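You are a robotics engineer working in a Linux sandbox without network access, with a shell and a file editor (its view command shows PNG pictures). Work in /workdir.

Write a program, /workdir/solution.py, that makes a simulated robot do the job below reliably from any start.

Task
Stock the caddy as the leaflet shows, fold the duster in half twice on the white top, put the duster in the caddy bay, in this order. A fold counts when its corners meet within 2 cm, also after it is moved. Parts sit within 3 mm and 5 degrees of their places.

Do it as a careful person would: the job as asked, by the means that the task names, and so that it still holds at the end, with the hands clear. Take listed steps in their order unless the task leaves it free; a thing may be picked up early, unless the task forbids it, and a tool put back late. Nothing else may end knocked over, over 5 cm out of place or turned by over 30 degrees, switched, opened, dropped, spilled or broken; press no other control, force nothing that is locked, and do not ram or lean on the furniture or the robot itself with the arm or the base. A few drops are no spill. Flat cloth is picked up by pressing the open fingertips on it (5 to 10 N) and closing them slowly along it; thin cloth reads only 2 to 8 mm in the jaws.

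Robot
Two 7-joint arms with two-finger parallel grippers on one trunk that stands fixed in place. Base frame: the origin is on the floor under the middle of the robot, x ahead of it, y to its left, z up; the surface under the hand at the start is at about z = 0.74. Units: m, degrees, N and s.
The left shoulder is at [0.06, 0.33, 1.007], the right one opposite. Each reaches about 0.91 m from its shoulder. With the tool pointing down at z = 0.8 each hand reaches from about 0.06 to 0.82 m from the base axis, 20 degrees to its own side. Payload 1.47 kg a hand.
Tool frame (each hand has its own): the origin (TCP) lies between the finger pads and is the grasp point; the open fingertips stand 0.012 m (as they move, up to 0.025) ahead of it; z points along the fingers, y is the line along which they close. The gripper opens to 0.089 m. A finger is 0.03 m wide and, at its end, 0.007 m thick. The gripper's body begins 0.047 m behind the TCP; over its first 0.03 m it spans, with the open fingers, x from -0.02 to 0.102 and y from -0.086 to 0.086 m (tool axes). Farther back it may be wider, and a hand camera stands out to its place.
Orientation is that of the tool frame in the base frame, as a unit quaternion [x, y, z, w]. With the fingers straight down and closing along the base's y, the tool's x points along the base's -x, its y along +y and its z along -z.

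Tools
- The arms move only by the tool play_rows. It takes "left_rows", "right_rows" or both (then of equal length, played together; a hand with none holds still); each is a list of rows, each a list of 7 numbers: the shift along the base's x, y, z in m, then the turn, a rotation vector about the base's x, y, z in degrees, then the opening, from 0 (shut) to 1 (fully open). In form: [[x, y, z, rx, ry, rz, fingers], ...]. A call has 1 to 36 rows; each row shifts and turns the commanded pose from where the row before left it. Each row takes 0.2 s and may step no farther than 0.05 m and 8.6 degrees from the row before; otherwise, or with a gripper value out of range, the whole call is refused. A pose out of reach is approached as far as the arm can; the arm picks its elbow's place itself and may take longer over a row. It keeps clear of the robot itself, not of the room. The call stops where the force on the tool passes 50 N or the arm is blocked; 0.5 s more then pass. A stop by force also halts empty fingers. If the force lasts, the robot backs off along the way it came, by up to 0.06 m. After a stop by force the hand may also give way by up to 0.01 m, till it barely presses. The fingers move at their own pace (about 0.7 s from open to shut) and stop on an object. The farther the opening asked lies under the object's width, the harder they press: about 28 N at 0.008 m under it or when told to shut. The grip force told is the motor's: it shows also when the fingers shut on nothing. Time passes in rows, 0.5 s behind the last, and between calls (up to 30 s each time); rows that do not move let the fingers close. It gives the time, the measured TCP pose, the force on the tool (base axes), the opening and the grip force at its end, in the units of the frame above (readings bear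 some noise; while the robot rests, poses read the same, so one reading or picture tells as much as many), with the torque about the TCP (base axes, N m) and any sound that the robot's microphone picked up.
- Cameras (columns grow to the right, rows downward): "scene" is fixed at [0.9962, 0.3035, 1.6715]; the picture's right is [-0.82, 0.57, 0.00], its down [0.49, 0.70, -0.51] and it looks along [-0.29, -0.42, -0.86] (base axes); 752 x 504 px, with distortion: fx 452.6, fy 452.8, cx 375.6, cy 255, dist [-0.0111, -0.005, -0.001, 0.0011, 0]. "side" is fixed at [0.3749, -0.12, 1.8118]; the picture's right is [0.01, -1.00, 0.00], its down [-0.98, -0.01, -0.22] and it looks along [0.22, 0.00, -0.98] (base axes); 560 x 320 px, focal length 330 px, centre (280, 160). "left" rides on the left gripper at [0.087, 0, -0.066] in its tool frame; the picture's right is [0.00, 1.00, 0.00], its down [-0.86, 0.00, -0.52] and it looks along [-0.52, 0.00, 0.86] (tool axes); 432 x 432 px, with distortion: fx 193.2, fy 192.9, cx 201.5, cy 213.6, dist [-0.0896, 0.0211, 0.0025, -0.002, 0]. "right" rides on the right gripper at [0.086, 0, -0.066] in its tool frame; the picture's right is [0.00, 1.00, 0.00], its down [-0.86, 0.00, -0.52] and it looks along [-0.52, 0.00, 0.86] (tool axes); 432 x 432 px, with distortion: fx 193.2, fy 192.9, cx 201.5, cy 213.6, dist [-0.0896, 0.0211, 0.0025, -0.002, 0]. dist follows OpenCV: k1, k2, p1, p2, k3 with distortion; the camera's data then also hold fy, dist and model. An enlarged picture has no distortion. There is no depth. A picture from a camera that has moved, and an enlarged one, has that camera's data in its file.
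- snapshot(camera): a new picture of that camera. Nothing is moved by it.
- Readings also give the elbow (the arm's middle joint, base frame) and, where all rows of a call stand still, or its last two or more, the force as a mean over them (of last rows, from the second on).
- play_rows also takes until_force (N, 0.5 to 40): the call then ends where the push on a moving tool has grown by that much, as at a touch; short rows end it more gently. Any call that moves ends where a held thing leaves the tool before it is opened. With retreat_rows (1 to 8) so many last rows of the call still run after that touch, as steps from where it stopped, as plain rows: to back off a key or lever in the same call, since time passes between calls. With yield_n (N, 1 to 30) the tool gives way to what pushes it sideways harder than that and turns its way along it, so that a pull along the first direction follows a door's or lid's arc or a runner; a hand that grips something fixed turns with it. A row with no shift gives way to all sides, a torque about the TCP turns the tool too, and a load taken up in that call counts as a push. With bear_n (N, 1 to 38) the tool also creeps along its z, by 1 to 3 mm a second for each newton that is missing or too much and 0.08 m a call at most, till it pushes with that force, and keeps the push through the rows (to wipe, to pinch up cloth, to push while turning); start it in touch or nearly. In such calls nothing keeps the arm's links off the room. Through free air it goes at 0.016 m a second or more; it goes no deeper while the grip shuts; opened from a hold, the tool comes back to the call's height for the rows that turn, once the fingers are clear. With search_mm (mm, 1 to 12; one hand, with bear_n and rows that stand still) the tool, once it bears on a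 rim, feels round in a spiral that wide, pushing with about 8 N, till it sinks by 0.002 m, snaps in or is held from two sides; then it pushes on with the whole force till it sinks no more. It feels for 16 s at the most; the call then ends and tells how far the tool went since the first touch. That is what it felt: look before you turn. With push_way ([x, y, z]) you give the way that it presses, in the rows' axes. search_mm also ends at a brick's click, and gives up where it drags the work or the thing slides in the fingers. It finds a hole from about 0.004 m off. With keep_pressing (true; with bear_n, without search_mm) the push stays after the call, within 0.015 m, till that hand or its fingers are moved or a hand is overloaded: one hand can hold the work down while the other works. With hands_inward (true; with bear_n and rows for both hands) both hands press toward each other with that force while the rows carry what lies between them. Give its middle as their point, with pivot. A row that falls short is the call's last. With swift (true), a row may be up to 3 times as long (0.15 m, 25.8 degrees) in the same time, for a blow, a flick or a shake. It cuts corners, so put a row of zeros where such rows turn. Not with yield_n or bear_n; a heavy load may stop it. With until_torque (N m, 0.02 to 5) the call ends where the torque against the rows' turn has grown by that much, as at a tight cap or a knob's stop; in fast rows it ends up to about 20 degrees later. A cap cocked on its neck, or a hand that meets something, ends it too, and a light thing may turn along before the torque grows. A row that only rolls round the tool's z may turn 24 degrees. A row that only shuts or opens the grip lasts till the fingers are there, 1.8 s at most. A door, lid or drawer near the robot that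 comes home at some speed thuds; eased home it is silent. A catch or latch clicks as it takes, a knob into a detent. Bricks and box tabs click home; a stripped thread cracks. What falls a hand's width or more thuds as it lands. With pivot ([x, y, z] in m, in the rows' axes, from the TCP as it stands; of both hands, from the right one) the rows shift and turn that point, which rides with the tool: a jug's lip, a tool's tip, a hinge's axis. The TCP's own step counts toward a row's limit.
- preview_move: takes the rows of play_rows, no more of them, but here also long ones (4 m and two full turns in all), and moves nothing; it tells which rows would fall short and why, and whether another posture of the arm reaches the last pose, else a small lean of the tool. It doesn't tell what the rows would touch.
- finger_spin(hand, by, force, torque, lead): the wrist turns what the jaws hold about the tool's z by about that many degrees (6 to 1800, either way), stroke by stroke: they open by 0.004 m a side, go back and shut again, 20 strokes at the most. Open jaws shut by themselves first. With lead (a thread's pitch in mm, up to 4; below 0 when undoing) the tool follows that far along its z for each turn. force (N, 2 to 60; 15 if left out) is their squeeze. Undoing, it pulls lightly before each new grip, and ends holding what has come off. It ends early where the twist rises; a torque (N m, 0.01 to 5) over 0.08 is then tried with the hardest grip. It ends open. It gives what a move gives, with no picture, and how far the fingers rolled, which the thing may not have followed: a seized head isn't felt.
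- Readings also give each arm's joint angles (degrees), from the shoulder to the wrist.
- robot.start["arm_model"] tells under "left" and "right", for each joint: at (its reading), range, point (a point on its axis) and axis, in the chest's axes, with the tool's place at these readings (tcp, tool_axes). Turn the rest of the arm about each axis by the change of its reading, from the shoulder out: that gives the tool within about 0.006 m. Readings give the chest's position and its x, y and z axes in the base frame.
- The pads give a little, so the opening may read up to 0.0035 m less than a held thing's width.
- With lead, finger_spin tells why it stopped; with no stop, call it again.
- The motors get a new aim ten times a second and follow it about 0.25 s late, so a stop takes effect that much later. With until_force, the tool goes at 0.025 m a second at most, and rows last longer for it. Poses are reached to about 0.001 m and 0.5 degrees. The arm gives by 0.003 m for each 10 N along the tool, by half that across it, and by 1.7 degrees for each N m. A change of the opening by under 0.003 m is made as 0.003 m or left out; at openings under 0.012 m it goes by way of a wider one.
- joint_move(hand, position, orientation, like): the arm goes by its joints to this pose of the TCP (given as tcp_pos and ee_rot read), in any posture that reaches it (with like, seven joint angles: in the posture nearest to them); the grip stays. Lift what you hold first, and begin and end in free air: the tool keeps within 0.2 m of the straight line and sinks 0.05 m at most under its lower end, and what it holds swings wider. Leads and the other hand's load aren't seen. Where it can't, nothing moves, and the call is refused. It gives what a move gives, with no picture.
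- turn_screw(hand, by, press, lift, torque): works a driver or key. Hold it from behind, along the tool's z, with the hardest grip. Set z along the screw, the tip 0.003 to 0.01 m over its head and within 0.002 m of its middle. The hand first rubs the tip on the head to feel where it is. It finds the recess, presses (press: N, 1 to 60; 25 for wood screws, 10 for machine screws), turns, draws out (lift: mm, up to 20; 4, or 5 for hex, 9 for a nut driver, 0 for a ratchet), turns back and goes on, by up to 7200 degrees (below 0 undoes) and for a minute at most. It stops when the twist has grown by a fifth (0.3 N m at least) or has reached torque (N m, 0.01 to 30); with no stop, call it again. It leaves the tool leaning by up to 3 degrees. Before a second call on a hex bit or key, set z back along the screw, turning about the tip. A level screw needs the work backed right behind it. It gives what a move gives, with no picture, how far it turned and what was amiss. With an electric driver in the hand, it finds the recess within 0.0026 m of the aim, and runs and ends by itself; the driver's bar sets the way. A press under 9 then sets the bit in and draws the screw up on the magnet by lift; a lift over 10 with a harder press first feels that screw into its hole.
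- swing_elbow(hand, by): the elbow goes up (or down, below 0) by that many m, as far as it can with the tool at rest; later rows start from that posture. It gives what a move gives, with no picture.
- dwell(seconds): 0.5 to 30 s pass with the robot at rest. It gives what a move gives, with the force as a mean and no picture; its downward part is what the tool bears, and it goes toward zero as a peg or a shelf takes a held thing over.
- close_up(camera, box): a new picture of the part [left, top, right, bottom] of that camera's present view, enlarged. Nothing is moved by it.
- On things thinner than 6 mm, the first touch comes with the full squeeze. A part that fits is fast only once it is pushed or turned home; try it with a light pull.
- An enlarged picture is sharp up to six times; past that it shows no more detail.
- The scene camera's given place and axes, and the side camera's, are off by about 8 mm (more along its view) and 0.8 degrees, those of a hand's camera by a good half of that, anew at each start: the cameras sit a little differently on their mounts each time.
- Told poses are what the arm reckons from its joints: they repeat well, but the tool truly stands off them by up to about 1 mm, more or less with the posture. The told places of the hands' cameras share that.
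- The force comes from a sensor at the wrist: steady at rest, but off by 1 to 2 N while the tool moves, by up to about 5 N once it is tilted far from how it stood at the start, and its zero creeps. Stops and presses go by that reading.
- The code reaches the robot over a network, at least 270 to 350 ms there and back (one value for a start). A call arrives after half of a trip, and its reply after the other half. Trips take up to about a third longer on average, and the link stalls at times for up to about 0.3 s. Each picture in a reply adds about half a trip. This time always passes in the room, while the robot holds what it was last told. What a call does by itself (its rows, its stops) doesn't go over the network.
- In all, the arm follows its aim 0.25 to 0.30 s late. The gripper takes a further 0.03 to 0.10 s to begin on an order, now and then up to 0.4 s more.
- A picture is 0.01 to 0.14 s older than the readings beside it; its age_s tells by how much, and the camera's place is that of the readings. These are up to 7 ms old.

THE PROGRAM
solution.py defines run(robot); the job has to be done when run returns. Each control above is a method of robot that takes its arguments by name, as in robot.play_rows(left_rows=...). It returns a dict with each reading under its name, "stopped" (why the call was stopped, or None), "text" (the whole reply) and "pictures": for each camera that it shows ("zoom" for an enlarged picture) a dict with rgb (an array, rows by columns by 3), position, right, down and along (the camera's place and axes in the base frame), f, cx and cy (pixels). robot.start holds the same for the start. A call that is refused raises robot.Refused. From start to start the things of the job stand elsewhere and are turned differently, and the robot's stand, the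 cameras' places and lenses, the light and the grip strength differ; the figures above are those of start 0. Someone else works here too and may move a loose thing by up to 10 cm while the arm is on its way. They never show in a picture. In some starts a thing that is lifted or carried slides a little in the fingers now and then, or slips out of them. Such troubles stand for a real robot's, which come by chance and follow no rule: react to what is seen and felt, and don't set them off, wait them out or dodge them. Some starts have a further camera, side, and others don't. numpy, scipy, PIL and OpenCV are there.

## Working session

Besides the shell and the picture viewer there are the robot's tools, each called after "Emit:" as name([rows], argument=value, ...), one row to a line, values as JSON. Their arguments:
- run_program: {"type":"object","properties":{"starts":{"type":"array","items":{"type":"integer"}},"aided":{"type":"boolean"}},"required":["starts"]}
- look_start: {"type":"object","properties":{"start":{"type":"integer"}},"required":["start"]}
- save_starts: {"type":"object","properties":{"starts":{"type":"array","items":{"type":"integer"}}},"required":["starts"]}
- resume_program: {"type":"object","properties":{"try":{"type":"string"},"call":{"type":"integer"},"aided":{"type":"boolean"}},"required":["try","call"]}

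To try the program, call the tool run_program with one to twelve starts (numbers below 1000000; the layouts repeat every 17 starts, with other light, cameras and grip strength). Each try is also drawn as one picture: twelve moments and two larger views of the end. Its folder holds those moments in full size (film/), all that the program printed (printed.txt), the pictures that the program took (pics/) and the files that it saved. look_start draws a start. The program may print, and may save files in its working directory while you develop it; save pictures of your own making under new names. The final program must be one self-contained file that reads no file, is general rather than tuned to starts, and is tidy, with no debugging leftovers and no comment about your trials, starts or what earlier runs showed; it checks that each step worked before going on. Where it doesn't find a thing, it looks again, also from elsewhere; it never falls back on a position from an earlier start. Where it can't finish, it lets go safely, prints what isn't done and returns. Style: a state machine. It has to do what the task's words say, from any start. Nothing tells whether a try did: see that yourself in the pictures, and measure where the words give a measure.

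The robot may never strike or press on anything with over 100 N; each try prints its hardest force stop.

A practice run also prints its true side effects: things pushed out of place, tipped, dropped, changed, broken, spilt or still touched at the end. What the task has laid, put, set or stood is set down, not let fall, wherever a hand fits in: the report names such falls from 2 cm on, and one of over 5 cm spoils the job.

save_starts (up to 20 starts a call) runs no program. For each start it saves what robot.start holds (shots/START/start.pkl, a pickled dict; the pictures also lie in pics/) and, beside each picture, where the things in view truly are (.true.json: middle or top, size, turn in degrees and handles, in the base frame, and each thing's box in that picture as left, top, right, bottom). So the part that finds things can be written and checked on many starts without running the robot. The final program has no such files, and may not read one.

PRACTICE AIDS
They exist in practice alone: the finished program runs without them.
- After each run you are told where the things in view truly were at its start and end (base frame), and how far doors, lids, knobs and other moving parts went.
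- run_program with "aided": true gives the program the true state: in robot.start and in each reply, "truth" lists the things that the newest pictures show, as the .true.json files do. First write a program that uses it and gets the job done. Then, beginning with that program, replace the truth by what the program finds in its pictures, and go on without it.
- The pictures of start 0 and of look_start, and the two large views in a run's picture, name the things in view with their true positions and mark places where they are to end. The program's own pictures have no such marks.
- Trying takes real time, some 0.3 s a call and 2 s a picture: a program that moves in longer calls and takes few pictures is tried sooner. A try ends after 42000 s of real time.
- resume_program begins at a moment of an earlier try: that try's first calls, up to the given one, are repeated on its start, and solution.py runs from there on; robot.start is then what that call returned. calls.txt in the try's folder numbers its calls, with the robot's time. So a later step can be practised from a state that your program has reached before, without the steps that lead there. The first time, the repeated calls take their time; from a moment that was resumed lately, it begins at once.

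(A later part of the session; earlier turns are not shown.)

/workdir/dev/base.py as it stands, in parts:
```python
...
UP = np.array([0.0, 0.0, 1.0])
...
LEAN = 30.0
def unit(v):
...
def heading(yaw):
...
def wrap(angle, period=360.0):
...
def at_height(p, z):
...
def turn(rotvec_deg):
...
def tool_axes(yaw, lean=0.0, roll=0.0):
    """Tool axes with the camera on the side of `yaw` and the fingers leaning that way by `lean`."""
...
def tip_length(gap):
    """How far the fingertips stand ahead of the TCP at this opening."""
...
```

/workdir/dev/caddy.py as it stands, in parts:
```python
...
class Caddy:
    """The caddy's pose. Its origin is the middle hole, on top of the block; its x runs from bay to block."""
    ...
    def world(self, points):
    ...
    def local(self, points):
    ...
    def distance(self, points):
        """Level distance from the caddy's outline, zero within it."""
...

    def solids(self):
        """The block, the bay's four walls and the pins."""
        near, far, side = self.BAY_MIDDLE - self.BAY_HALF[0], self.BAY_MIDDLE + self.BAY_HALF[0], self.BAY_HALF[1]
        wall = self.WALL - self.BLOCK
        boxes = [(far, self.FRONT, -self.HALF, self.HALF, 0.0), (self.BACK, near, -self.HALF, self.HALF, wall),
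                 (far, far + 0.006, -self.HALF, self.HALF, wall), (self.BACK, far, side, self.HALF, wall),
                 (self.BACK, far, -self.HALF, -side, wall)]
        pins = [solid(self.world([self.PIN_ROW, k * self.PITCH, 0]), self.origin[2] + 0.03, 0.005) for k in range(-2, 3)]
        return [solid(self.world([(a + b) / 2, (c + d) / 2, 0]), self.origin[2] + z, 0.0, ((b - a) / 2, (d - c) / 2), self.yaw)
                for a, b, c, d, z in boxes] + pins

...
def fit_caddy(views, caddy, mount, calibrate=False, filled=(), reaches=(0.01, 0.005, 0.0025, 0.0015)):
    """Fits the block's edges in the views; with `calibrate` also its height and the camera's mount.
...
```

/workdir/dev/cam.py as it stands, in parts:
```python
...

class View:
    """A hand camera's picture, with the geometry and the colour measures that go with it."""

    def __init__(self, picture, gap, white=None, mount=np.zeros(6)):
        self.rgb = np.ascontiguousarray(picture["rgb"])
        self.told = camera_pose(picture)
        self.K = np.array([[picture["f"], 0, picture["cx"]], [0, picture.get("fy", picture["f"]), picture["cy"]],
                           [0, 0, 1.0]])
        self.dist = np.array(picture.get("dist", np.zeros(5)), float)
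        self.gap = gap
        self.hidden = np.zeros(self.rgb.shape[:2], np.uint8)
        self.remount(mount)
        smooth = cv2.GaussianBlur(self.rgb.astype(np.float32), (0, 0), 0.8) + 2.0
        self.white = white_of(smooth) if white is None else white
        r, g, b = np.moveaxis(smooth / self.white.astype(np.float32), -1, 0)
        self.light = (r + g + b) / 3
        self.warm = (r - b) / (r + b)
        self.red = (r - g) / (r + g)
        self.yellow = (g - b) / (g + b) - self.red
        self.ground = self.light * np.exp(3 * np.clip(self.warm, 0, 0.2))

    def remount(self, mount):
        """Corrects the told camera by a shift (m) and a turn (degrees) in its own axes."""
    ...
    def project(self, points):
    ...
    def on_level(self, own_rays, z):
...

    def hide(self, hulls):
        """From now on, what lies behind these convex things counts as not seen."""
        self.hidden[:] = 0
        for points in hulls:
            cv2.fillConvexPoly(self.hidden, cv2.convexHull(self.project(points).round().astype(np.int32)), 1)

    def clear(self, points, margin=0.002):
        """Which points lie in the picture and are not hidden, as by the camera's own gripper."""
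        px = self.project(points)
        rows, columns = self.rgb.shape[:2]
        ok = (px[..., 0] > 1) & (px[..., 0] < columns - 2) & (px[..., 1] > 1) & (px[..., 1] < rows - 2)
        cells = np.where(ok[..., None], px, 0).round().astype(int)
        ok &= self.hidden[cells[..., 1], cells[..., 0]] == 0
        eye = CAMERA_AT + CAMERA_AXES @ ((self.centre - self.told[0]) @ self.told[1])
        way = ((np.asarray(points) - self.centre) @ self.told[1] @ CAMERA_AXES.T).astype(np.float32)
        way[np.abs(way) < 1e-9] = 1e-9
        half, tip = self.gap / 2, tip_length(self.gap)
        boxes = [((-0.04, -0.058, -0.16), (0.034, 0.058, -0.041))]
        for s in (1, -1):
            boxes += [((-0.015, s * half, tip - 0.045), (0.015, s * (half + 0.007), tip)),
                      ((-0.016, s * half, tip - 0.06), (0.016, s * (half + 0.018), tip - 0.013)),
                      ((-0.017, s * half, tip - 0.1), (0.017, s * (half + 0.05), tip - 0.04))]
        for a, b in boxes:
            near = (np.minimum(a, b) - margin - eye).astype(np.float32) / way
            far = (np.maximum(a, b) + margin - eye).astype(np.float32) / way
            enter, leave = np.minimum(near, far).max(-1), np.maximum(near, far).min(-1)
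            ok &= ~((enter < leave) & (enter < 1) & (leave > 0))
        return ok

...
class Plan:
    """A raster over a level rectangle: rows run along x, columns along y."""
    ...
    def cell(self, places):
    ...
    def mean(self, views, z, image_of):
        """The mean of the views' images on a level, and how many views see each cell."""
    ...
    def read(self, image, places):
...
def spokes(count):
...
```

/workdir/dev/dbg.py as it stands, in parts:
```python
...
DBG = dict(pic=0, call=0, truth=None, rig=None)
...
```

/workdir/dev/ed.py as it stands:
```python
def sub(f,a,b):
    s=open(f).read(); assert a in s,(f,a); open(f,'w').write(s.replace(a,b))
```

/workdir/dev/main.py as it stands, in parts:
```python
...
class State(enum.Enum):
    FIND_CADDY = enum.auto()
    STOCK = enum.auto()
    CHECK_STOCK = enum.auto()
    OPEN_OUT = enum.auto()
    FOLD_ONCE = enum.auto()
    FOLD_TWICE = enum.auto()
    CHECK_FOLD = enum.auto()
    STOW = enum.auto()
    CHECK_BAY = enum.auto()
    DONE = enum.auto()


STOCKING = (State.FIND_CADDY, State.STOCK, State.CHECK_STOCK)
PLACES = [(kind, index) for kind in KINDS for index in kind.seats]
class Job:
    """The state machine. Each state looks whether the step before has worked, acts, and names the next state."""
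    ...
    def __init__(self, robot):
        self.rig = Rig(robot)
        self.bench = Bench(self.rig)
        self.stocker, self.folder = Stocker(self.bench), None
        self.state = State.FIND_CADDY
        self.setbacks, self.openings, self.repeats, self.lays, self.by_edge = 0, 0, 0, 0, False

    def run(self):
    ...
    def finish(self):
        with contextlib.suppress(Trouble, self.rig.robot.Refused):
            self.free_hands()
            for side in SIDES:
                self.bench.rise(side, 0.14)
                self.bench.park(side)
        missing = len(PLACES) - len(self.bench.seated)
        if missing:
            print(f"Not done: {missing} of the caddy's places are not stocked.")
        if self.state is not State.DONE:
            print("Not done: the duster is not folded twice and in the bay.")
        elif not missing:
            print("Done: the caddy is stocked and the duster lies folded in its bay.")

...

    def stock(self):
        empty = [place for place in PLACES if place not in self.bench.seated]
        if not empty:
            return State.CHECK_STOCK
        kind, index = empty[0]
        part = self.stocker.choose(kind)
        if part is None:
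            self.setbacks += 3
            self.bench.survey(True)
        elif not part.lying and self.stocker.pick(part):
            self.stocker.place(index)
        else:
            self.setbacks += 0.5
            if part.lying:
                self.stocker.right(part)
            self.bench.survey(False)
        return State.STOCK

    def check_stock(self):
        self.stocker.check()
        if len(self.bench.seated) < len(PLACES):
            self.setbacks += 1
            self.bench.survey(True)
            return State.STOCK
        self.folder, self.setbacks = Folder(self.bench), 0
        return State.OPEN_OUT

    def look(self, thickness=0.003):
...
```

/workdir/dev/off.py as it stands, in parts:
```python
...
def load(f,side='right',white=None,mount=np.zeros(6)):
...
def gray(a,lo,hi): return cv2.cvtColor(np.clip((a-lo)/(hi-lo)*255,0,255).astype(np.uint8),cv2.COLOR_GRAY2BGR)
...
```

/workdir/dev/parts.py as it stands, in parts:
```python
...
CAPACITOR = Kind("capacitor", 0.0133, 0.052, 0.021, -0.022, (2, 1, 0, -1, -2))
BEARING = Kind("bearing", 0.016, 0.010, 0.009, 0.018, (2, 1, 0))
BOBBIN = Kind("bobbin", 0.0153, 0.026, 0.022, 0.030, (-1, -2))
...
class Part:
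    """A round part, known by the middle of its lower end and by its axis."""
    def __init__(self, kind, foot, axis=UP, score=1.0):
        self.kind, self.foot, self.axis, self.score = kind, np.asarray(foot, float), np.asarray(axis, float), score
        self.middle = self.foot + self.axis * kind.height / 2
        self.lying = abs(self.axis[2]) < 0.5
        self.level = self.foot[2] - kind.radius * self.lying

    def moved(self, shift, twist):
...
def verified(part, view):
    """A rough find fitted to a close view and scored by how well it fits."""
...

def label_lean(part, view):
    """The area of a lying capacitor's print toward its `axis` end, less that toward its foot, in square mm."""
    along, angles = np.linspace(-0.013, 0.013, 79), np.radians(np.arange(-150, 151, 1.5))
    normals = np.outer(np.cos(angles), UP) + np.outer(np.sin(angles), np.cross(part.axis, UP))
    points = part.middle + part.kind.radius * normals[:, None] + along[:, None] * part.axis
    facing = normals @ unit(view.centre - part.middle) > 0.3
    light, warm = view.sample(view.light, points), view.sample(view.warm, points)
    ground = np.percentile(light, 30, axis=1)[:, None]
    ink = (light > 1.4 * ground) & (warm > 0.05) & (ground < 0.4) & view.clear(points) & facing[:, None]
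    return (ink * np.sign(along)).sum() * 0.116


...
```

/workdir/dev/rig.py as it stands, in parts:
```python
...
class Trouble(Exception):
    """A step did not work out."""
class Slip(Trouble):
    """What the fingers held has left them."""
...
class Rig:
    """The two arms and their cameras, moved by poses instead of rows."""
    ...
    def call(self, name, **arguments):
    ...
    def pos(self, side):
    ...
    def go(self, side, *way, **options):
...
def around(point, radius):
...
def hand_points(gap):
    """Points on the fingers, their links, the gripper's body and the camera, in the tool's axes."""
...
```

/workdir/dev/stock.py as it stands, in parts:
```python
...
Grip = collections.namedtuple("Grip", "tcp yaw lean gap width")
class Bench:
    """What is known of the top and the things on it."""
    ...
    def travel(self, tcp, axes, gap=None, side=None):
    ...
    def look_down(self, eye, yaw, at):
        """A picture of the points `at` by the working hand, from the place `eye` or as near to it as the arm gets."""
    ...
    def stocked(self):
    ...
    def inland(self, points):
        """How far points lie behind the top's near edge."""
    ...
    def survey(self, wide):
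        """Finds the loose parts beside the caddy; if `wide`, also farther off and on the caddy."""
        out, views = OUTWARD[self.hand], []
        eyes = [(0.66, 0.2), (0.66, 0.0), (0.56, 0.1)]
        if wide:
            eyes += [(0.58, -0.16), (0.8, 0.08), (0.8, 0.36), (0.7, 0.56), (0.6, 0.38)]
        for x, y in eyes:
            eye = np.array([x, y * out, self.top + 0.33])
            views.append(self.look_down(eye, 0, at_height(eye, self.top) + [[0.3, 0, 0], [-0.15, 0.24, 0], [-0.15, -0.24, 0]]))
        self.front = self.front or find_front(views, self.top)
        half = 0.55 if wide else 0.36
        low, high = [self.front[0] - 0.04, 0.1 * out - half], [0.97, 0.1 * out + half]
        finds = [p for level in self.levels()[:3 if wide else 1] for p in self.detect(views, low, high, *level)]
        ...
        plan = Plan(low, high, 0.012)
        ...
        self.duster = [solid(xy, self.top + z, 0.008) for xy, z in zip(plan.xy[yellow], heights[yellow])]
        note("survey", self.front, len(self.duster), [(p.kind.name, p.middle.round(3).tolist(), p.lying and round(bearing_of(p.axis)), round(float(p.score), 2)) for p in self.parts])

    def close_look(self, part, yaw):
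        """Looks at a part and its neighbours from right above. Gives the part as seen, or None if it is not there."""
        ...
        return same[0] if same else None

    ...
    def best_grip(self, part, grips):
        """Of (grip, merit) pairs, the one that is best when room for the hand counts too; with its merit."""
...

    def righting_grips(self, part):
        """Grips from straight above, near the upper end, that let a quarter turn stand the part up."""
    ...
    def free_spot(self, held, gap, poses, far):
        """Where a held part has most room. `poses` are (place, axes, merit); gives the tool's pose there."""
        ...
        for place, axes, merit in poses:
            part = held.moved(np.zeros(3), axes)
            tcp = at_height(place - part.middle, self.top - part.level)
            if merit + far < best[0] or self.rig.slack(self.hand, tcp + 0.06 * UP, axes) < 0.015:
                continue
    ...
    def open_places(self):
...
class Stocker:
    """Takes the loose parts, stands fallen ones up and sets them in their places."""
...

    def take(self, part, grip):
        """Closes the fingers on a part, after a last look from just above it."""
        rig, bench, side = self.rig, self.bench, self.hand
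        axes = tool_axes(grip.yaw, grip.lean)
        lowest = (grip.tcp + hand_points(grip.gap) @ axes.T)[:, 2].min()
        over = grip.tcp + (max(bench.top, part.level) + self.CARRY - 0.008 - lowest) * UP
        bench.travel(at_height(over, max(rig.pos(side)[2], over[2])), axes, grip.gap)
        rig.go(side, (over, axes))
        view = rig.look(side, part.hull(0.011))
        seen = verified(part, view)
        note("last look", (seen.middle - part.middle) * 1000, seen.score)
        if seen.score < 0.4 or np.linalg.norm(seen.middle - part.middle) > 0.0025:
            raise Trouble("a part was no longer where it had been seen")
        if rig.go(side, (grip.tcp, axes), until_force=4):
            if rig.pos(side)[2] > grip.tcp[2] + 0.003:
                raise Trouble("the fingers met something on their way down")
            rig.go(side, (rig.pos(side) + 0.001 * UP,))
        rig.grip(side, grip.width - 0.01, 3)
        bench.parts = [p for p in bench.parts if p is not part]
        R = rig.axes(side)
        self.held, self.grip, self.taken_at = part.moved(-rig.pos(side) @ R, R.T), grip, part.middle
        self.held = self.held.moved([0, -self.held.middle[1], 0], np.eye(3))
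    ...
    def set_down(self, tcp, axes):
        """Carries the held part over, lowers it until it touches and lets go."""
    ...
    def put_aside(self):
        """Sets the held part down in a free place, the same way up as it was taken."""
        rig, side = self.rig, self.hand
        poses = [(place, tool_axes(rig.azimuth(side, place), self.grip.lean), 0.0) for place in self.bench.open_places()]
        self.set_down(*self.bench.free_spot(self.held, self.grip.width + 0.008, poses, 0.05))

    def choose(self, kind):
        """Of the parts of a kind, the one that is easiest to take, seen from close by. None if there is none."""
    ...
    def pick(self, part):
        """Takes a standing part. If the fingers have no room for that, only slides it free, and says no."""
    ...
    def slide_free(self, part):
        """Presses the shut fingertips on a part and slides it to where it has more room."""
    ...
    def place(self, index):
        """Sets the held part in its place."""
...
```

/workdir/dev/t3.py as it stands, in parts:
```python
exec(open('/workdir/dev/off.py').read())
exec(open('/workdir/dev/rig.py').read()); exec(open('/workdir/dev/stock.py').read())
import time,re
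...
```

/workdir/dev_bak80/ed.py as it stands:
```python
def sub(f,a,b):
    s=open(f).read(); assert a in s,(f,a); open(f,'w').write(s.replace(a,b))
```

View /workdir/v/a.png

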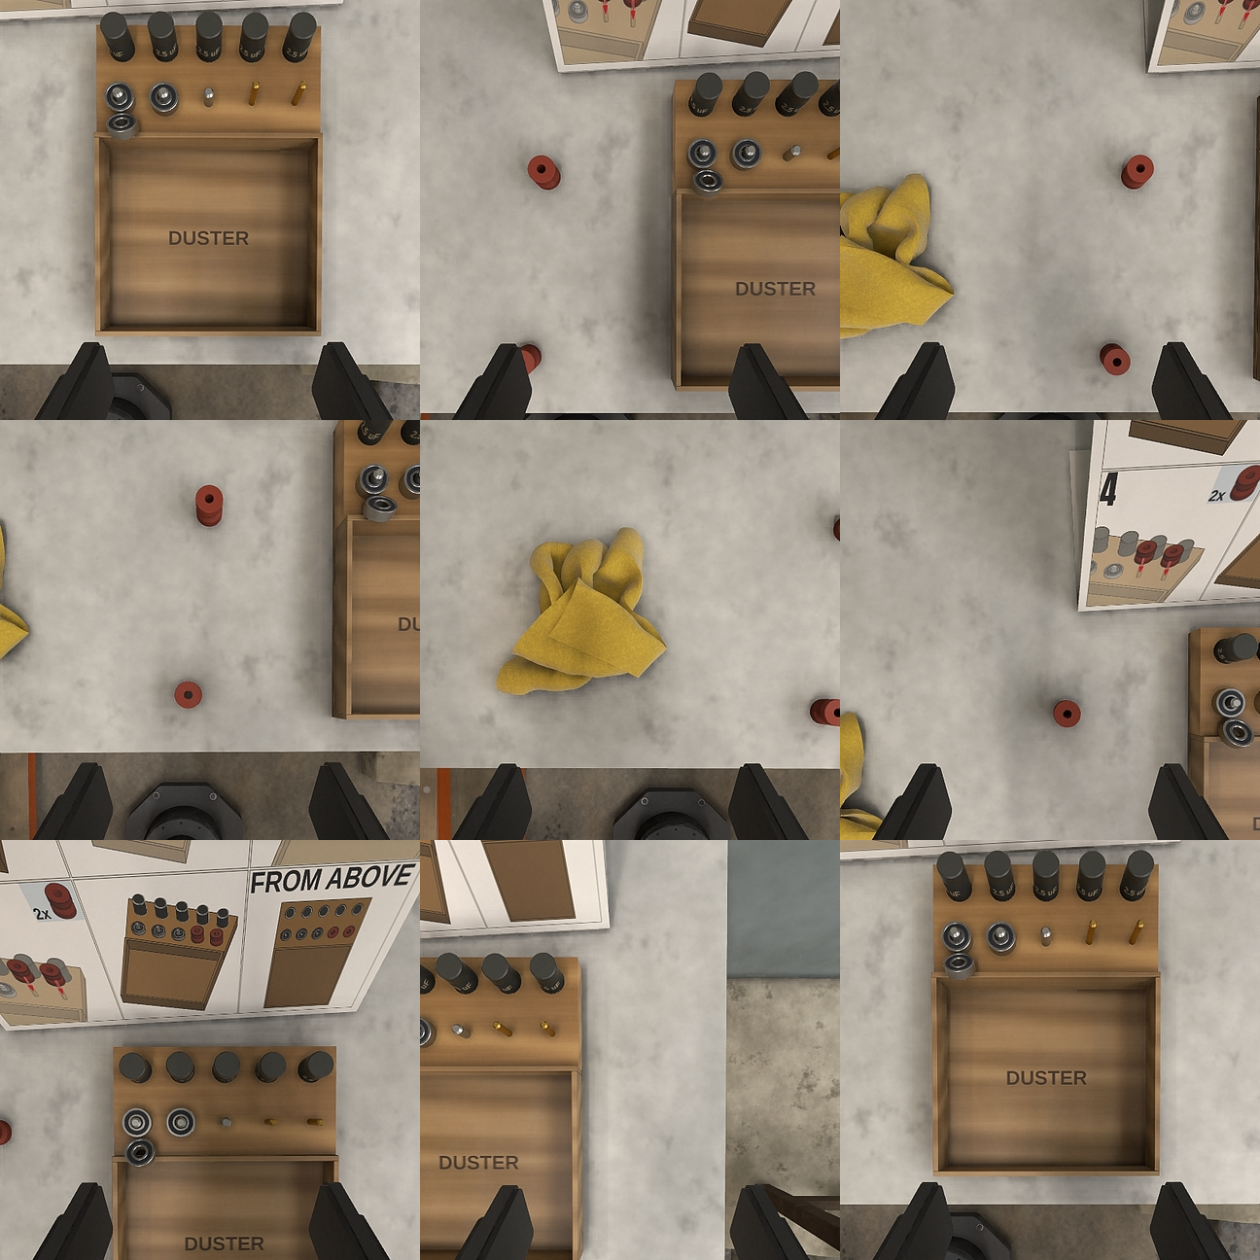

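```bash
cd /workdir/dev; python3 - <<'E'
from ed import sub
sub('cam.py','''    def hide(self, hulls):
        """From now on, what lies behind these convex things counts as not seen."""
        self.hidden[:] = 0
        for points in hulls:
            cv2.fillConvexPoly(self.hidden, cv2.convexHull(self.project(points).round().astype(np.int32)), 1)
''','''    def covered_by(self, hulls):
        return convex_mask(self.rgb.shape[:2], map(self.project, hulls))

    def hide(self, hulls):
        """From now on, what lies behind these convex things counts as not seen."""
        self.hidden = self.covered_by(hulls)
''')
sub('cam.py','''        self.hidden = np.zeros(self.rgb.shape[:2], np.uint8)
''','''        self.hidden = self.covered_by([])
''')
sub('cam.py','ok &= self.hidden[cells[..., 1], cells[..., 0]] == 0','ok &= ~self.hidden[cells[..., 1], cells[..., 0]]')
sub('cam.py','''class View:''','''def convex_mask(shape, figures):
    """The cells within the convex hulls of figures, each given by its (column, row) points."""
    mask = np.zeros(shape, np.uint8)
    for points in figures:
        cv2.fillConvexPoly(mask, cv2.convexHull(points.round().astype(np.int32)), 1)
    return mask > 0


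class View:''')
sub('caddy.py','''    def solids(self):
        """The block''','''    def hull(self):
        return self.world(list(itertools.product((self.BACK, self.FRONT), (-self.HALF, self.HALF), (-self.BLOCK, 0.0))))

    def fittings(self):
        """The hulls of the holes' rims and of the pins."""
        pin = np.vstack([0.007 * spokes(8) + [self.PIN_ROW, 0, z] for z in (0.0, 0.02)])
        return [self.world(shape + [0, k * self.PITCH, 0]) for shape in (self.HOLE * spokes(16), pin) for k in range(-2, 3)]

    def solids(self):
        """The block''')
sub('parts.py','''        self.level = self.foot[2] - kind.radius * self.lying
''','''        self.level = self.middle[2] - abs(self.axis[2]) * kind.height / 2 - math.hypot(*self.axis[:2]) * kind.radius
''')
sub('parts.py','''def label_lean(''','''def fit_askew(kind, views, middle, likeness):
    """Fits a part that rests any way up near `middle` to its silhouettes, scored by how well they fill its outlines."""
    plan = Plan(middle - 0.06, middle + 0.06, 0.0005)
    votes = np.array([plan.mean([view], middle[2], lambda view: 2.0 * likeness(view) - 1)[0] for view in views])

    def posed(x, score=1.0):
        axis = unit(x[3:]) * math.copysign(1, x[5])
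        return Part(kind, middle + 0.02 * x[:3] - axis * kind.height / 2, axis, score)

    def votes_for(x):
        hull = posed(x).hull()
        shadows = [plan.cell(view.on_level((hull - view.centre) @ view.axes, middle[2]))[:, ::-1] for view in views]
        return votes[np.array([convex_mask(plan.shape, [shadow]) for shadow in shadows])]

    def improved(x, step, tries):
        options = dict(initial_simplex=x + step * np.eye(7, 6, -1), maxfev=tries)
        return optimize.minimize(lambda x: -votes_for(x).sum(), x, method="Nelder-Mead", options=options)

    rough = min((improved(np.r_[0, 0, 0, axis], 0.4, 150) for axis in (UP, *spokes(8)[:4])), key=lambda fit: fit.fun)
    best = improved(rough.x, 0.15, 300).x
    return posed(best, votes_for(best).mean())


def label_lean(''')
sub('stock.py','''        """Finds the loose parts beside the caddy; if `wide`, also farther off and on the caddy."""''',
'''        """Finds the loose parts beside the caddy; if `wide`, also farther off and on the caddy. Gives the views."""''')
sub('stock.py','''    def close_look(self, part, yaw):''','''        return views

    def find_askew(self, kind, views):
        """Finds, by its colour, a part that leans on something and so neither stands nor lies. None if there is none."""
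        known = self.caddy.fittings() + [p.hull(0.002) for p in self.stocked() + [p for p in self.parts if p.kind is not kind]]

        def likeness(view):
            if kind is BOBBIN:
                return view.red > 0.28
            return (np.abs(view.warm) < 0.13) & (view.light < np.where(view.covered_by([self.caddy.hull()]), 2.0, 0.5))

        for view in views:
            view.hide(known)
        plan, heights = Plan([0.3, -0.6], [0.95, 0.6], 0.002), self.top + np.arange(0.01, 0.06, 0.006)
        within = (self.inland(plan.xy) > 0.01) & (self.caddy.local(plan.xy)[..., 0] < Caddy.FRONT)
        scores = np.array([cv2.blur(share * seen / (seen + 1), (10, 10)) * within
                           for share, seen in (plan.mean(views, z, likeness) for z in heights)])
        for _ in range(3):
            layer, *cell = np.unravel_index(scores.argmax(), scores.shape)
            middle = at_height(plan.place(cell), heights[layer])
            yaw = self.rig.azimuth(self.hand, middle)
            eyes = at_height(middle, self.top + 0.23) + [[0.06, 0, 0], [-0.12, 0, 0], [0, 0.1, 0], [0, -0.1, 0]] @ turn([0, 0, -yaw])
            close = [self.look_down(eye, yaw, around(middle, 0.055)) for eye in eyes]
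            for view in close:
                view.hide(known)
            part = fit_askew(kind, close, middle, likeness)
            note("askew", kind.name, middle, scores.max(), part.middle, part.axis, part.score)
            if part.score > 0.5:
                return part
            scores *= np.linalg.norm(plan.xy - middle[:2], axis=-1) > 0.04
        return None

    def close_look(self, part, yaw):''')
sub('stock.py','''for p in self.parts])

        return views''','''for p in self.parts])
        return views''')
sub('stock.py','''    def righting_grips(self, part):''','''    def askew_grips(self, part):
        """Grips around the middle of a part that leans, across it or by its ends."""
        for yaw in range(-180, 180, 10):
            slant = abs(heading(yaw + 90) @ part.axis)
            width, skew = (2 * part.kind.radius, slant) if slant < 0.7 else (part.kind.height, math.sqrt(1.001 - slant ** 2))
            ways = itertools.product((0.009, 0.005, 0.002), (0, 0.005, -0.005, 0.01, -0.01), (0, 15, LEAN), (0.007, 0.004))
            for depth, shift, lean, play in ways if skew < 0.35 else ():
                axes = tool_axes(yaw, lean)
                tcp = part.middle + axes @ [shift, 0, depth - tip_length(width)]
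                if (tcp + hand_points(width) @ axes.T)[:, 2].min() > part.level + 0.002:
                    gap = np.ptp(part.hull() @ axes[:, 1]) + 2 * play
                    yield Grip(tcp, yaw, lean, gap, width), 0.6 * play + 0.5 * depth - 0.3 * abs(shift) - 0.02 * skew

    def righting_grips(self, part):''')
sub('stock.py','''    def take(self, part, grip):
        """Closes the fingers on a part, after a last look from just above it."""
        rig, bench, side = self.rig, self.bench, self.hand
        axes = tool_axes(grip.yaw, grip.lean)
        lowest = (grip.tcp + hand_points(grip.gap) @ axes.T)[:, 2].min()
        over = grip.tcp + (max(bench.top, part.level) + self.CARRY - 0.008 - lowest) * UP
        bench.travel(at_height(over, max(rig.pos(side)[2], over[2])), axes, grip.gap)
        rig.go(side, (over, axes))
        view = rig.look(side, part.hull(0.011))
        seen = verified(part, view)
        note("last look", (seen.middle - part.middle) * 1000, seen.score)
        if seen.score < 0.4 or np.linalg.norm(seen.middle - part.middle) > 0.0025:
            raise Trouble("a part was no longer where it had been seen")
        if rig.go(side, (grip.tcp, axes), until_force=4):
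''','''    def take(self, part, grip):
        """Grips a standing or lying part, after a last look from just above it."""
        self.hover(part, grip)
        seen = verified(part, self.rig.look(self.hand, part.hull(0.011)))
        note("last look", (seen.middle - part.middle) * 1000, seen.score)
        if seen.score < 0.4 or np.linalg.norm(seen.middle - part.middle) > 0.0025:
            raise Trouble("a part was no longer where it had been seen")
        self.close_on(part, grip)

    def hover(self, part, grip):
        rig, bench, side = self.rig, self.bench, self.hand
        axes = tool_axes(grip.yaw, grip.lean)
        lowest = (grip.tcp + hand_points(grip.gap) @ axes.T)[:, 2].min()
        over = grip.tcp + (max(bench.top, part.level) + self.CARRY - 0.008 - lowest) * UP
        bench.travel(at_height(over, max(rig.pos(side)[2], over[2])), axes, grip.gap)
        rig.go(side, (over, axes))

    def close_on(self, part, grip):
        rig, bench, side = self.rig, self.bench, self.hand
        if rig.go(side, (grip.tcp, tool_axes(grip.yaw, grip.lean)), until_force=4):
''')
sub('stock.py','''        """Sets the held part down in a free place, the same way up as it was taken."""
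        rig, side = self.rig, self.hand
        poses = [(place, tool_axes(rig.azimuth(side, place), self.grip.lean), 0.0) for place in self.bench.open_places()]
        self.set_down(*self.bench.free_spot(self.held, self.grip.width + 0.008, poses, 0.05))
''','''        """Sets the held part down in a free place, standing or lying, whichever is nearer to how it is held."""
        rig, side = self.rig, self.hand
        lean = np.clip(25 + wrap(math.degrees(math.atan2(self.held.axis[0], -self.held.axis[2])) - 25, 90), -5, 50)
        poses = [(place, tool_axes(rig.azimuth(side, place), lean), 0.0) for place in self.bench.open_places()]
        self.set_down(*self.bench.free_spot(self.held, self.grip.width + 0.008, poses, 0.05))

    def fetch(self, part):
        """Brings a part that leans on something to a free place."""
        grip, _ = self.bench.best_grip(part, self.bench.askew_grips(part))
        note("fetch", grip)
        if grip:
            self.hover(part, grip)
            self.close_on(part, grip)
            self.put_aside()
        else:
            self.slide_free(part)
''')
sub('main.py','''    CHECK_STOCK = enum.auto()''','''    SEARCH = enum.auto()
    CHECK_STOCK = enum.auto()''')
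sub('main.py','State.STOCK, State.CHECK_STOCK)','State.STOCK, State.SEARCH, State.CHECK_STOCK)')
sub('main.py','''    def stock(self):
        empty = [place for place in PLACES if place not in self.bench.seated]
        if not empty:
            return State.CHECK_STOCK
        kind, index = empty[0]
        part = self.stocker.choose(kind)
        if part is None:
            self.setbacks += 3
            self.bench.survey(True)
        elif not part.lying and self.stocker.pick(part):
            self.stocker.place(index)
''','''    def empty_places(self):
        return [place for place in PLACES if place not in self.bench.seated]

    def stock(self):
        if not self.empty_places():
            return State.CHECK_STOCK
        kind, index = self.empty_places()[0]
        part = self.stocker.choose(kind)
        if part is None:
            return State.SEARCH
        if not part.lying and self.stocker.pick(part):
            self.stocker.place(index)
            self.searches = 0
''')
sub('main.py','''    def check_stock(self):''','''    def search(self):
        """Looks all over for a missing part. One that does not show, or has defied being taken, may be leaning on something."""
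        kind, _ = self.empty_places()[0]
        self.setbacks, self.searches = self.setbacks + 2, self.searches + 1
        views = self.bench.survey(True)
        if self.searches % 2 == 0 or self.stocker.choose(kind) is None:
            part = self.bench.find_askew(kind, views)
            if part:
                self.stocker.fetch(part)
                self.bench.survey(False)
        return State.STOCK

    def check_stock(self):''')
sub('main.py','''        self.setbacks, self.openings, self.repeats, self.lays, self.by_edge = 0, 0, 0, 0, False
''','''        self.setbacks, self.repeats, self.searches = 0, 0, 0
        self.openings, self.lays, self.by_edge = 0, 0, False
''')
sub('main.py','missing = len(PLACES) - len(self.bench.seated)','missing = len(self.empty_places())')
sub('stock.py','''            if part.score > 0.5:
                return part
''','''            if part.score > 0.5:
                self.parts = [p for p in self.parts if math.dist(p.middle, part.middle) > 0.02]
                return part
''')
E
cat > t30.py <<'E'
from off import *
import time
for _f in ['rig','stock']: exec(open(_f+'.py').read())
def jp(f,white=None):
    p=json.load(open(f[:-3]+'json')); p['rgb']=cv2.imread(f)[:,:,::-1]; return View(p,0.0889,white)
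w=jp('/workdir/runs/080_start107/pics/010_right.png').white
V=[jp(f,w) for f in sorted(glob.glob('/workdir/runs/080_start107/pics/*zoom.png'))[-8:]]
class R:
    shoulder={'right':np.array([0.06,-0.33,1.007])}
    azimuth=Rig.azimuth; slack=Rig.slack
b=Bench(R()); b.caddy=Caddy([0.857,-0.375,0.768],0); b.front=(0.4965,0)
b.seated={(CAPACITOR,i) for i in range(-2,3)}|{(BEARING,2),(BEARING,1)}
it=itertools.cycle([V[0],V[5],V[7],V[2]]); b.look_down=lambda *a: next(it)
note=print; t=time.time()
p=b.find_askew(BEARING,V); print(time.time()-t); print(b.best_grip(p,b.askew_grips(p)),time.time()-t)
it=itertools.cycle([V[0],V[1],V[4],V[2]]); p=b.find_askew(BOBBIN,V)
v=V[7]
cv2.imwrite('/workdir/v/a.png',np.hstack([gray(v.warm,0,0.4),gray(v.red,0,0.56),gray(np.abs(v.warm)<0.13,0,1)]))
E
./clean; python3 t30.py
```

```text
2203 ../solution.py
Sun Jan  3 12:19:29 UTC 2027
askew bearing [ 0.766 -0.282  0.768] 0.74885416 [ 0.762  -0.2824  0.7724] [ 0.5075 -0.0938  0.8565] 0.714015
10.548144817352295
(Grip(tcp=array([ 0.7597, -0.2811,  0.7969]), yaw=-30, lean=30.0, gap=np.float64(0.047140468151153164), width=0.032), np.float64(-0.0003152279029507133)) 10.747598648071289
askew bobbin [ 0.784 -0.1    0.75 ] 0.79745317 [ 0.7828 -0.1005  0.7438] [-0.0781  0.0233  0.9967] 0.80499685
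```

```bash
cd /workdir/dev; python3 - <<'E'
from ed import sub
sub('stock.py','[0.95, 0.6], 0.002)','[0.95, 0.6], 0.004)')
sub('stock.py','(seen + 1), (10, 10))','(seen + 1), (5, 5))')
sub('t30.py','class R:','''C=[jp(f,w) for f in sorted(glob.glob('/workdir/runs/080_start107/pics/*zoom.png'))[:6]]
c,m,s=fit_caddy(C,Caddy([0.857,-0.375,0.768],0),np.zeros(6),True,reaches=(0.014, 0.01, 0.005, 0.0025, 0.0015)); print(c.origin,m,s)
for v in V: v.remount(m)
class R:''')
E
python3 t30.py
```

```text
[ 0.8554 -0.3759  0.7677] [ 0.     -0.0028 -0.0062  0.0436  0.0051 -0.0062] 0.9844404548174746
askew bearing [ 0.764 -0.284  0.78 ] 0.74990886 [ 0.7654 -0.2827  0.7795] [ 0.434  -0.2251  0.8723] 0.6445035
2.9854791164398193
(Grip(tcp=array([ 0.7556, -0.277 ,  0.799 ]), yaw=-30, lean=30.0, gap=np.float64(0.046209707466406014), width=0.032), np.float64(0.007746403632462566)) 3.1608946323394775
askew bobbin [ 0.784 -0.1    0.768] 0.8 [ 0.7864 -0.1002  0.7498] [-0.0894  0.0139  0.9959] 0.7990939
```

```bash
cd /workdir/dev; python3 - <<'E'
from ed import sub
sub('stock.py','''            part = held.moved(np.zeros(3), axes)
            tcp = at_height(place - part.middle, self.top - part.level)
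''','''            part, tips = held.moved(np.zeros(3), axes), tip_length(gap) * axes[2, 2] - 0.015 * abs(axes[2, 0])
            tcp = at_height(place - part.middle, self.top - min(part.level, tips))
''')
E
cat > x30.py <<'E'

DROP = dict(armed=False, done=set(), rnd=random.SystemRandom())
_place, _go = Stocker.place, Rig.go
def place(self, index):
    key = self.held.kind.name, index
    DROP['armed'] = key not in DROP['done'] and self.bench; DROP['done'].add(key); DROP['kind'] = self.held.kind.name; DROP['st'] = self
    return _place(self, index)
def go(self, side, *way, **o):
    b, DROP['armed'] = DROP['armed'], False
    if not b: return _go(self, side, *way, **o)
    mid = DROP['st'].held.middle
    ks = [i for i, w in enumerate(way) if b.caddy.distance(w[0] + w[1] @ mid) < 0.045 and 1 <= i < len(way) - 1] or [len(way) - 2]
    k = DROP['rnd'].choice(ks); g = DROP['st'].grip.width + 0.002
    with contextlib.suppress(Slip):
        _go(self, side, *way[:k], *[(*w, g) for w in way[k:k + 3]], **o)
    self.call('snapshot', camera='right')
    P = [t['middle'] for t in DBG['truth'] if DROP['kind'] in t['name'] and all(math.dist(t['middle'], p.middle) > 0.006 for p in b.stocked() + b.parts)]
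    note('DROP', DROP['kind'], P)
    raise Slip('dropped')
Stocker.place, Rig.go = place, go
_stock = Job.stock
def stock(self):
    if len(self.bench.seated) != DROP.get('n'): DROP['n'] = len(self.bench.seated); note('SEATED', DROP['n'], self.setbacks); self.setbacks = 0
    return _stock(self)
Job.stock = stock
Job.SETBACKS = 14
_print = print
def print(*a, **k):
    if 'file' in k or 'done' in str(a[0]).lower() or 'CRASH' in a: _print(*a, **k)
E
echo "RESUME = (0, 0, 'OPEN_OUT'); LIMIT = 5; AGAIN = -1" > r0.py; ./mk base.py cam.py caddy.py parts.py rig.py stock.py cloth.py fold.py main.py dbg.py res.py r0.py r1.py x30.py; python3 -c "
import pickle,glob
m=pickle.load(open(sorted(glob.glob('/workdir/runs/079_start66/c/m0*.pkl'))[12],'rb')); print(m['truth'][0])"
```

```text
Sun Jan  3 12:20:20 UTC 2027
{'name': 'spare capacitor', 'centre': [0.549, -0.18, 0.766], 'size': [0.027, 0.027, 0.052], 'yaw': -81.0, 'tilt': 0, 'foot_top_z': [0.74, 0.792]}
```

```bash
cd /workdir/dev; sed -i "s/P = \[t\['middle'\] for/P = [(t['centre'], t['tilt']) for/; s/math.dist(t\['middle'\]/math.dist(t['centre']/; s/self.call('snapshot', camera='right')/self.call('dwell', seconds=1.0); self.call('snapshot', camera='right')/" x30.py; ./mk base.py cam.py caddy.py parts.py rig.py stock.py cloth.py fold.py main.py dbg.py res.py r0.py r1.py x30.py
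```

```text
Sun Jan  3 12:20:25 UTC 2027
```

Emit:
run_program(starts=[78,79,80,81], aided=true)

```text
start 78: the program ran to its end; ended at 668 s after 373 calls; force stops 0; side effects: none; picture: runs/081_start78/film.png
truly, at the start (base frame, m): spare capacitor middle [0.572, -0.195, 0.766], turned -98.0 degrees; spare capacitor middle [0.757, -0.123, 0.766], turned -105.0 degrees; spare capacitor middle [0.549, -0.072, 0.766], turned -66.0 degrees; spare capacitor middle [0.635, 0.04, 0.766], turned -106.0 degrees; spare capacitor middle [0.709, -0.127, 0.766], turned -91.0 degrees; spare bearing middle [0.56, -0.139, 0.745], turned -72.0 degrees; spare bearing middle [0.645, -0.141, 0.745], turned -124.0 degrees; spare bearing middle [0.724, -0.056, 0.745], turned -74.0 degrees; rubber bobbin middle [0.646, -0.024, 0.753], turned -84.0 degrees; rubber bobbin middle [0.807, -0.126, 0.753], turned -99.0 degrees; duster middle [0.671, 0.211, 0.761], its own corners [[0.72, 0.25, 0.741], [0.786, 0.159, 0.742], [0.646, 0.246, 0.792], [0.588, 0.315, 0.744]], 22% lying open; white top top [0.845, -0.065, 0.74], turned -90.0 degrees; caddy bay top [0.649, -0.375, 0.746], turned -90.0 degrees
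truly, at the end (base frame, m): spare capacitor middle [0.857, -0.328, 0.772], turned -109.0 degrees; spare capacitor middle [0.899, -0.169, 0.754], turned 3.0 degrees; spare capacitor middle [0.897, -0.273, 0.753], turned -178.0 degrees; spare capacitor middle [0.857, -0.375, 0.772], turned 109.0 degrees; spare capacitor middle [0.857, -0.279, 0.772], turned -104.0 degrees; spare bearing middle [0.56, -0.139, 0.745], turned -72.0 degrees; spare bearing middle [0.645, -0.141, 0.745], turned -124.0 degrees; spare bearing middle [0.724, -0.056, 0.745], turned -74.0 degrees; rubber bobbin middle [0.646, -0.024, 0.753], turned -84.0 degrees; rubber bobbin middle [0.808, -0.124, 0.753], turned -100.0 degrees; duster middle [0.671, 0.211, 0.761], its own corners [[0.72, 0.25, 0.741], [0.786, 0.159, 0.742], [0.646, 0.246, 0.792], [0.588, 0.315, 0.744]], 22% lying open; white top top [0.845, -0.065, 0.74], turned -90.0 degrees; caddy bay top [0.65, -0.375, 0.746], turned -90.0 degrees; wooden caddy middle [0.71, -0.375, 0.769], turned -90.0 degrees
Not done: 7 of the caddy's places are not stocked.
Not done: the duster is not folded twice and in the bay.

start 79: the program ran to its end; ended at 1709 s after 794 calls; force stops 0; side effects: none; picture: runs/081_start79/film.png
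truly, at the start (base frame, m): spare capacitor middle [0.596, -0.123, 0.766], turned -112.0 degrees; spare capacitor middle [0.619, -0.211, 0.766], turned -123.0 degrees; spare capacitor middle [0.541, -0.205, 0.766], turned -72.0 degrees; spare capacitor middle [0.664, 0.048, 0.766], turned -122.0 degrees; spare capacitor middle [0.733, -0.141, 0.766], turned -78.0 degrees; spare bearing middle [0.534, -0.131, 0.745], turned -95.0 degrees; spare bearing middle [0.728, -0.028, 0.745], turned -54.0 degrees; spare bearing middle [0.654, -0.125, 0.745], turned -88.0 degrees; rubber bobbin middle [0.645, -0.041, 0.753], turned -110.0 degrees; rubber bobbin middle [0.72, -0.203, 0.753], turned -109.0 degrees; duster middle [0.671, 0.211, 0.761], its own corners [[0.72, 0.25, 0.741], [0.786, 0.159, 0.742], [0.646, 0.246, 0.792], [0.588, 0.315, 0.744]], 22% lying open; white top top [0.845, -0.065, 0.74], turned -90.0 degrees; caddy bay top [0.649, -0.375, 0.746], turned -90.0 degrees; wooden caddy middle [0.71, -0.375, 0.769], turned -90.0 degrees
truly, at the end (base frame, m): spare capacitor middle [0.857, -0.375, 0.772], turned 82.0 degrees; spare capacitor middle [0.856, -0.423, 0.772], turned -137.0 degrees; spare capacitor middle [0.857, -0.472, 0.772], turned 162.0 degrees; spare capacitor middle [0.857, -0.279, 0.772], turned -138.0 degrees; spare capacitor middle [0.857, -0.328, 0.772], turned -84.0 degrees; spare bearing middle [0.799, -0.28, 0.773], turned -107.0 degrees; spare bearing middle [0.798, -0.328, 0.773], turned -77.0 degrees; spare bearing middle [0.769, -0.268, 0.778], turned 107.0 degrees; rubber bobbin middle [0.645, -0.041, 0.753], turned -110.0 degrees; rubber bobbin middle [0.719, -0.202, 0.753], turned -109.0 degrees; duster middle [0.671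, 0.211, 0.761], its own corners [[0.72, 0.25, 0.741], [0.786, 0.159, 0.742], [0.646, 0.246, 0.792], [0.588, 0.315, 0.744]], 22% lying open; white top top [0.845, -0.065, 0.74], turned -90.0 degrees; caddy bay top [0.65, -0.375, 0.746], turned -90.0 degrees; wooden caddy middle [0.71, -0.375, 0.769], turned -90.0 degrees
Not done: 3 of the caddy's places are not stocked.
Not done: the duster is not folded twice and in the bay.

start 80: the program ran to its end; ended at 1701 s after 797 calls; force stops 0; side effects: none; picture: runs/081_start80/film.png
truly, at the start (base frame, m): spare capacitor middle [0.626, -0.135, 0.766], turned -100.0 degrees; spare capacitor middle [0.628, -0.212, 0.766], turned -128.0 degrees; spare capacitor middle [0.555, -0.073, 0.766], turned -95.0 degrees; spare capacitor middle [0.648, -0.006, 0.766], turned -81.0 degrees; spare capacitor middle [0.695, -0.151, 0.766], turned -104.0 degrees; spare bearing middle [0.534, -0.127, 0.745], turned -100.0 degrees; spare bearing middle [0.745, -0.012, 0.745], turned -65.0 degrees; spare bearing middle [0.631, -0.071, 0.745], turned -94.0 degrees; rubber bobbin middle [0.561, -0.013, 0.753], turned -84.0 degrees; rubber bobbin middle [0.768, -0.165, 0.753], turned -124.0 degrees; duster middle [0.671, 0.211, 0.761], its own corners [[0.72, 0.25, 0.741], [0.786, 0.159, 0.742], [0.646, 0.246, 0.792], [0.588, 0.315, 0.744]], 22% lying open; white top top [0.845, -0.065, 0.74], turned -90.0 degrees; caddy bay top [0.649, -0.375, 0.746], turned -90.0 degrees; wooden caddy middle [0.71, -0.375, 0.769], turned -90.0 degrees
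truly, at the end (base frame, m): spare capacitor middle [0.857, -0.28, 0.772], turned -108.0 degrees; spare capacitor middle [0.856, -0.472, 0.772], turned -40.0 degrees; spare capacitor middle [0.857, -0.423, 0.772], turned -43.0 degrees; spare capacitor middle [0.857, -0.375, 0.772], turned -109.0 degrees; spare capacitor middle [0.857, -0.327, 0.772], turned -85.0 degrees; spare bearing middle [0.799, -0.327, 0.773], turned -136.0 degrees; spare bearing middle [0.77, -0.295, 0.778], turned -72.0 degrees; spare bearing middle [0.799, -0.28, 0.773], turned -108.0 degrees; rubber bobbin middle [0.561, -0.013, 0.753], turned -84.0 degrees; rubber bobbin middle [0.768, -0.154, 0.753], turned -151.0 degrees; duster middle [0.671, 0.211, 0.761], its own corners [[0.72, 0.25, 0.741], [0.786, 0.159, 0.742], [0.646, 0.246, 0.792], [0.588, 0.315, 0.744]], 22% lying open; white top top [0.845, -0.065, 0.74], turned -90.0 degrees; caddy bay top [0.65, -0.375, 0.746], turned -90.0 degrees; wooden caddy middle [0.71, -0.375, 0.769], turned -90.0 degrees
Not done: 3 of the caddy's places are not stocked.
Not done: the duster is not folded twice and in the bay.

start 81: the program ran to its end; ended at 1322 s after 596 calls; force stops 0; side effects: none; picture: runs/081_start81/film.png
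truly, at the start (base frame, m): spare capacitor middle [0.55, -0.203, 0.766], turned -97.0 degrees; spare capacitor middle [0.642, -0.153, 0.766], turned -94.0 degrees; spare capacitor middle [0.526, -0.056, 0.766], turned -86.0 degrees; spare capacitor middle [0.688, 0.065, 0.766], turned -92.0 degrees; spare capacitor middle [0.758, -0.186, 0.766], turned -87.0 degrees; spare bearing middle [0.572, -0.149, 0.745], turned -81.0 degrees; spare bearing middle [0.757, -0.111, 0.745], turned -69.0 degrees; spare bearing middle [0.651, -0.095, 0.745], turned -98.0 degrees; rubber bobbin middle [0.576, 0.038, 0.753], turned -71.0 degrees; rubber bobbin middle [0.697, -0.164, 0.753], turned -87.0 degrees; duster middle [0.671, 0.211, 0.761], its own corners [[0.72, 0.25, 0.741], [0.786, 0.159, 0.742], [0.646, 0.246, 0.792], [0.588, 0.315, 0.744]], 22% lying open; white top top [0.845, -0.065, 0.74], turned -90.0 degrees; caddy bay top [0.649, -0.375, 0.746], turned -90.0 degrees
truly, at the end (base frame, m): spare capacitor middle [0.855, -0.425, 0.772], turned 154.0 degrees; spare capacitor middle [0.856, -0.33, 0.772], turned -104.0 degrees; spare capacitor middle [0.855, -0.378, 0.772], turned 27.0 degrees; spare capacitor middle [0.777, -0.465, 0.782], turned 168.0 degrees; spare capacitor middle [0.857, -0.282, 0.772], turned -94.0 degrees; spare bearing middle [0.572, -0.149, 0.745], turned -81.0 degrees; spare bearing middle [0.757, -0.111, 0.745], turned -69.0 degrees; spare bearing middle [0.651, -0.095, 0.745], turned -98.0 degrees; rubber bobbin middle [0.576, 0.038, 0.753], turned -71.0 degrees; rubber bobbin middle [0.697, -0.164, 0.753], turned -87.0 degrees; duster middle [0.671, 0.211, 0.761], its own corners [[0.72, 0.25, 0.741], [0.786, 0.159, 0.742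], [0.646, 0.246, 0.792], [0.588, 0.315, 0.744]], 22% lying open; white top top [0.845, -0.065, 0.74], turned -90.0 degrees; caddy bay top [0.648, -0.375, 0.746], turned -91.0 degrees; wooden caddy middle [0.709, -0.376, 0.769], turned -91.0 degrees
Not done: 6 of the caddy's places are not stocked.
Not done: the duster is not folded twice and in the bay.
```

```bash
cd /workdir/dev; cat > an4.py <<'E'
import sys,re,glob
for run in sorted(glob.glob('/workdir/runs/%s*'%sys.argv[1])):
    print('\n==',run[14:],end='')
    for l in open(run+'/log.txt'):
        m=re.match(r'(\d+) ',l)
        if m: call=m[1]
        if not l.startswith('  #'): continue
        w=l.split(); k=w[1]
        if k=='DROP': print('\n@'+call,w[2][:3],re.sub(r'[ ()\[\]]|0(?=\.)','',' '.join(w[3:])),end=': ')
        elif k=='STATE' and w[2]=='SEARCH': print('S',end=' ')
        elif k=='askew': print('a%.1f'%float(w[-1]),end=' ')
        elif k in('fetch','shift','right','slide','pick'): print(k[:2]+('-' if l.strip().endswith('None') else ''),end=' ')
        elif k=='TROUBLE' and w[2]!='dropped': print('!'+''.join(x[0] for x in w[2:]),end=' ')
        elif k=='SEATED': print('OK',end='')
E
python3 an4.py 081; echo; grep -h TROUBLE /workdir/runs/081*/log.txt | sort | uniq -c
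```

```text
== 081_start78OKpi 
@35 cap .797,-.256,.794,0: pi !apwnlwihbs pi OKpi 
@79 cap .897,-.273,.753,90,.768,-.148,.753,90: pi OKri- sh- sl pi 
@126 cap .899,-.169,.754,90,.897,-.273,.753,90,.622,-.074,.754,90: S ri- sh ri pi OKri- sh- sl- !aciwicbt ri- sh- sl- !aciwicbt ri- sh- sl- !aciwicbt ri- sh- sl- !aciwicbt ri- sh- sl- !aciwicbt ri- sh- sl- !aciwicbt ri- sh- sl- !aciwicbt ri- sh- sl- !aciwicbt ri- sh- sl- !aciwicbt ri- sh- sl- !aciwicbt 
== 081_start79OKpi 
@34 cap .779,-.212,.754,90: pi OKpi !apwnlwihbs pi 
@79 cap .779,-.212,.754,90,.72,-.333,.76,90: pi OKpi 
@113 cap .72,-.333,.76,90,.793,-.354,.794,0: !tfcwnfa ri- sh- sl ri- sh ri pi OKS pi 
@250 cap .794,-.352,.794,0: ri- sh ri pi OKS pi 
@343 cap .817,-.379,.781,90: S a0.7 fe ri pi OKpi 
@437 bea .722,-.214,.771,0: pi OKpi 
@475 bea .759,-.23,.745,0,.722,-.214,.771,0: pi !tfmsotwd pi- sl pi OKpi- sl pi 
@552 bea .769,-.268,.778,158: S a0.3 a0.7 fe !tfdncotp S a0.5 fe !tfdncotp S a0.5 fe !tfdncotp S a0.0 a0.6 fe !tfdncotp S a0.8 fe !tfmsotwd 
== 081_start80OKpi 
@34 cap .695,-.19,.753,90: pi OKpi 
@62 cap .751,-.255,.802,0: pi OKpi 
@91 cap .776,-.283,.781,90,.734,-.172,.754,90,.656,-.165,.754,90: ri pi OKri- sh ri pi 
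@203 cap .776,-.283,.781,90,.726,-.302,.76,90: S ri- sh ri pi OKS ri- sh ri pi 
@367 cap .718,-.321,.76,90: S a0.7 fe ri pi OKpi 
@467 bea .688,-.232,.745,0: pi OKpi 
@504 bea .77,-.295,.778,20: pi- sl pi OKS a0.5 a0.9 fe !tfmsotwd S a0.5 a0.5 fe !tfmsotwd S a0.6 fe !tfmsotwd S a0.5 a0.7 fe !tfdncotp S a0.7 fe !tfdncotp 
== 081_start81OKpi 
@34 cap .813,-.129,.754,90: pi OKpi 
@63 cap .851,-.125,.754,90,.729,-.202,.754,90: pi OKpi 
@97 cap .808,-.349,.781,90,.851,-.125,.754,90,.729,-.202,.754,90: ri- sh ri pi OKri !apdntd ri- sh ri pi 
@254 cap .809,-.351,.782,90,.785,-.451,.781,90: S ri- sh- sl S a0.6 fe ri pi OKS ri- sh- sl S a0.7 fe !tfdncotp S ri- sh- sl S a0.7 fe !tfdncotp S ri- sh- sl S a0.7 fe !tfdncotp 
     10   # TROUBLE a capacitor is where it cannot be taken
      1   # TROUBLE a part did not touch down
      2   # TROUBLE a part was no longer where it had been seen
     22   # TROUBLE dropped
      1   # TROUBLE the fallen capacitor was not found again
      9   # TROUBLE the fingers did not close on the part
      5   # TROUBLE the fingers met something on their way down
```

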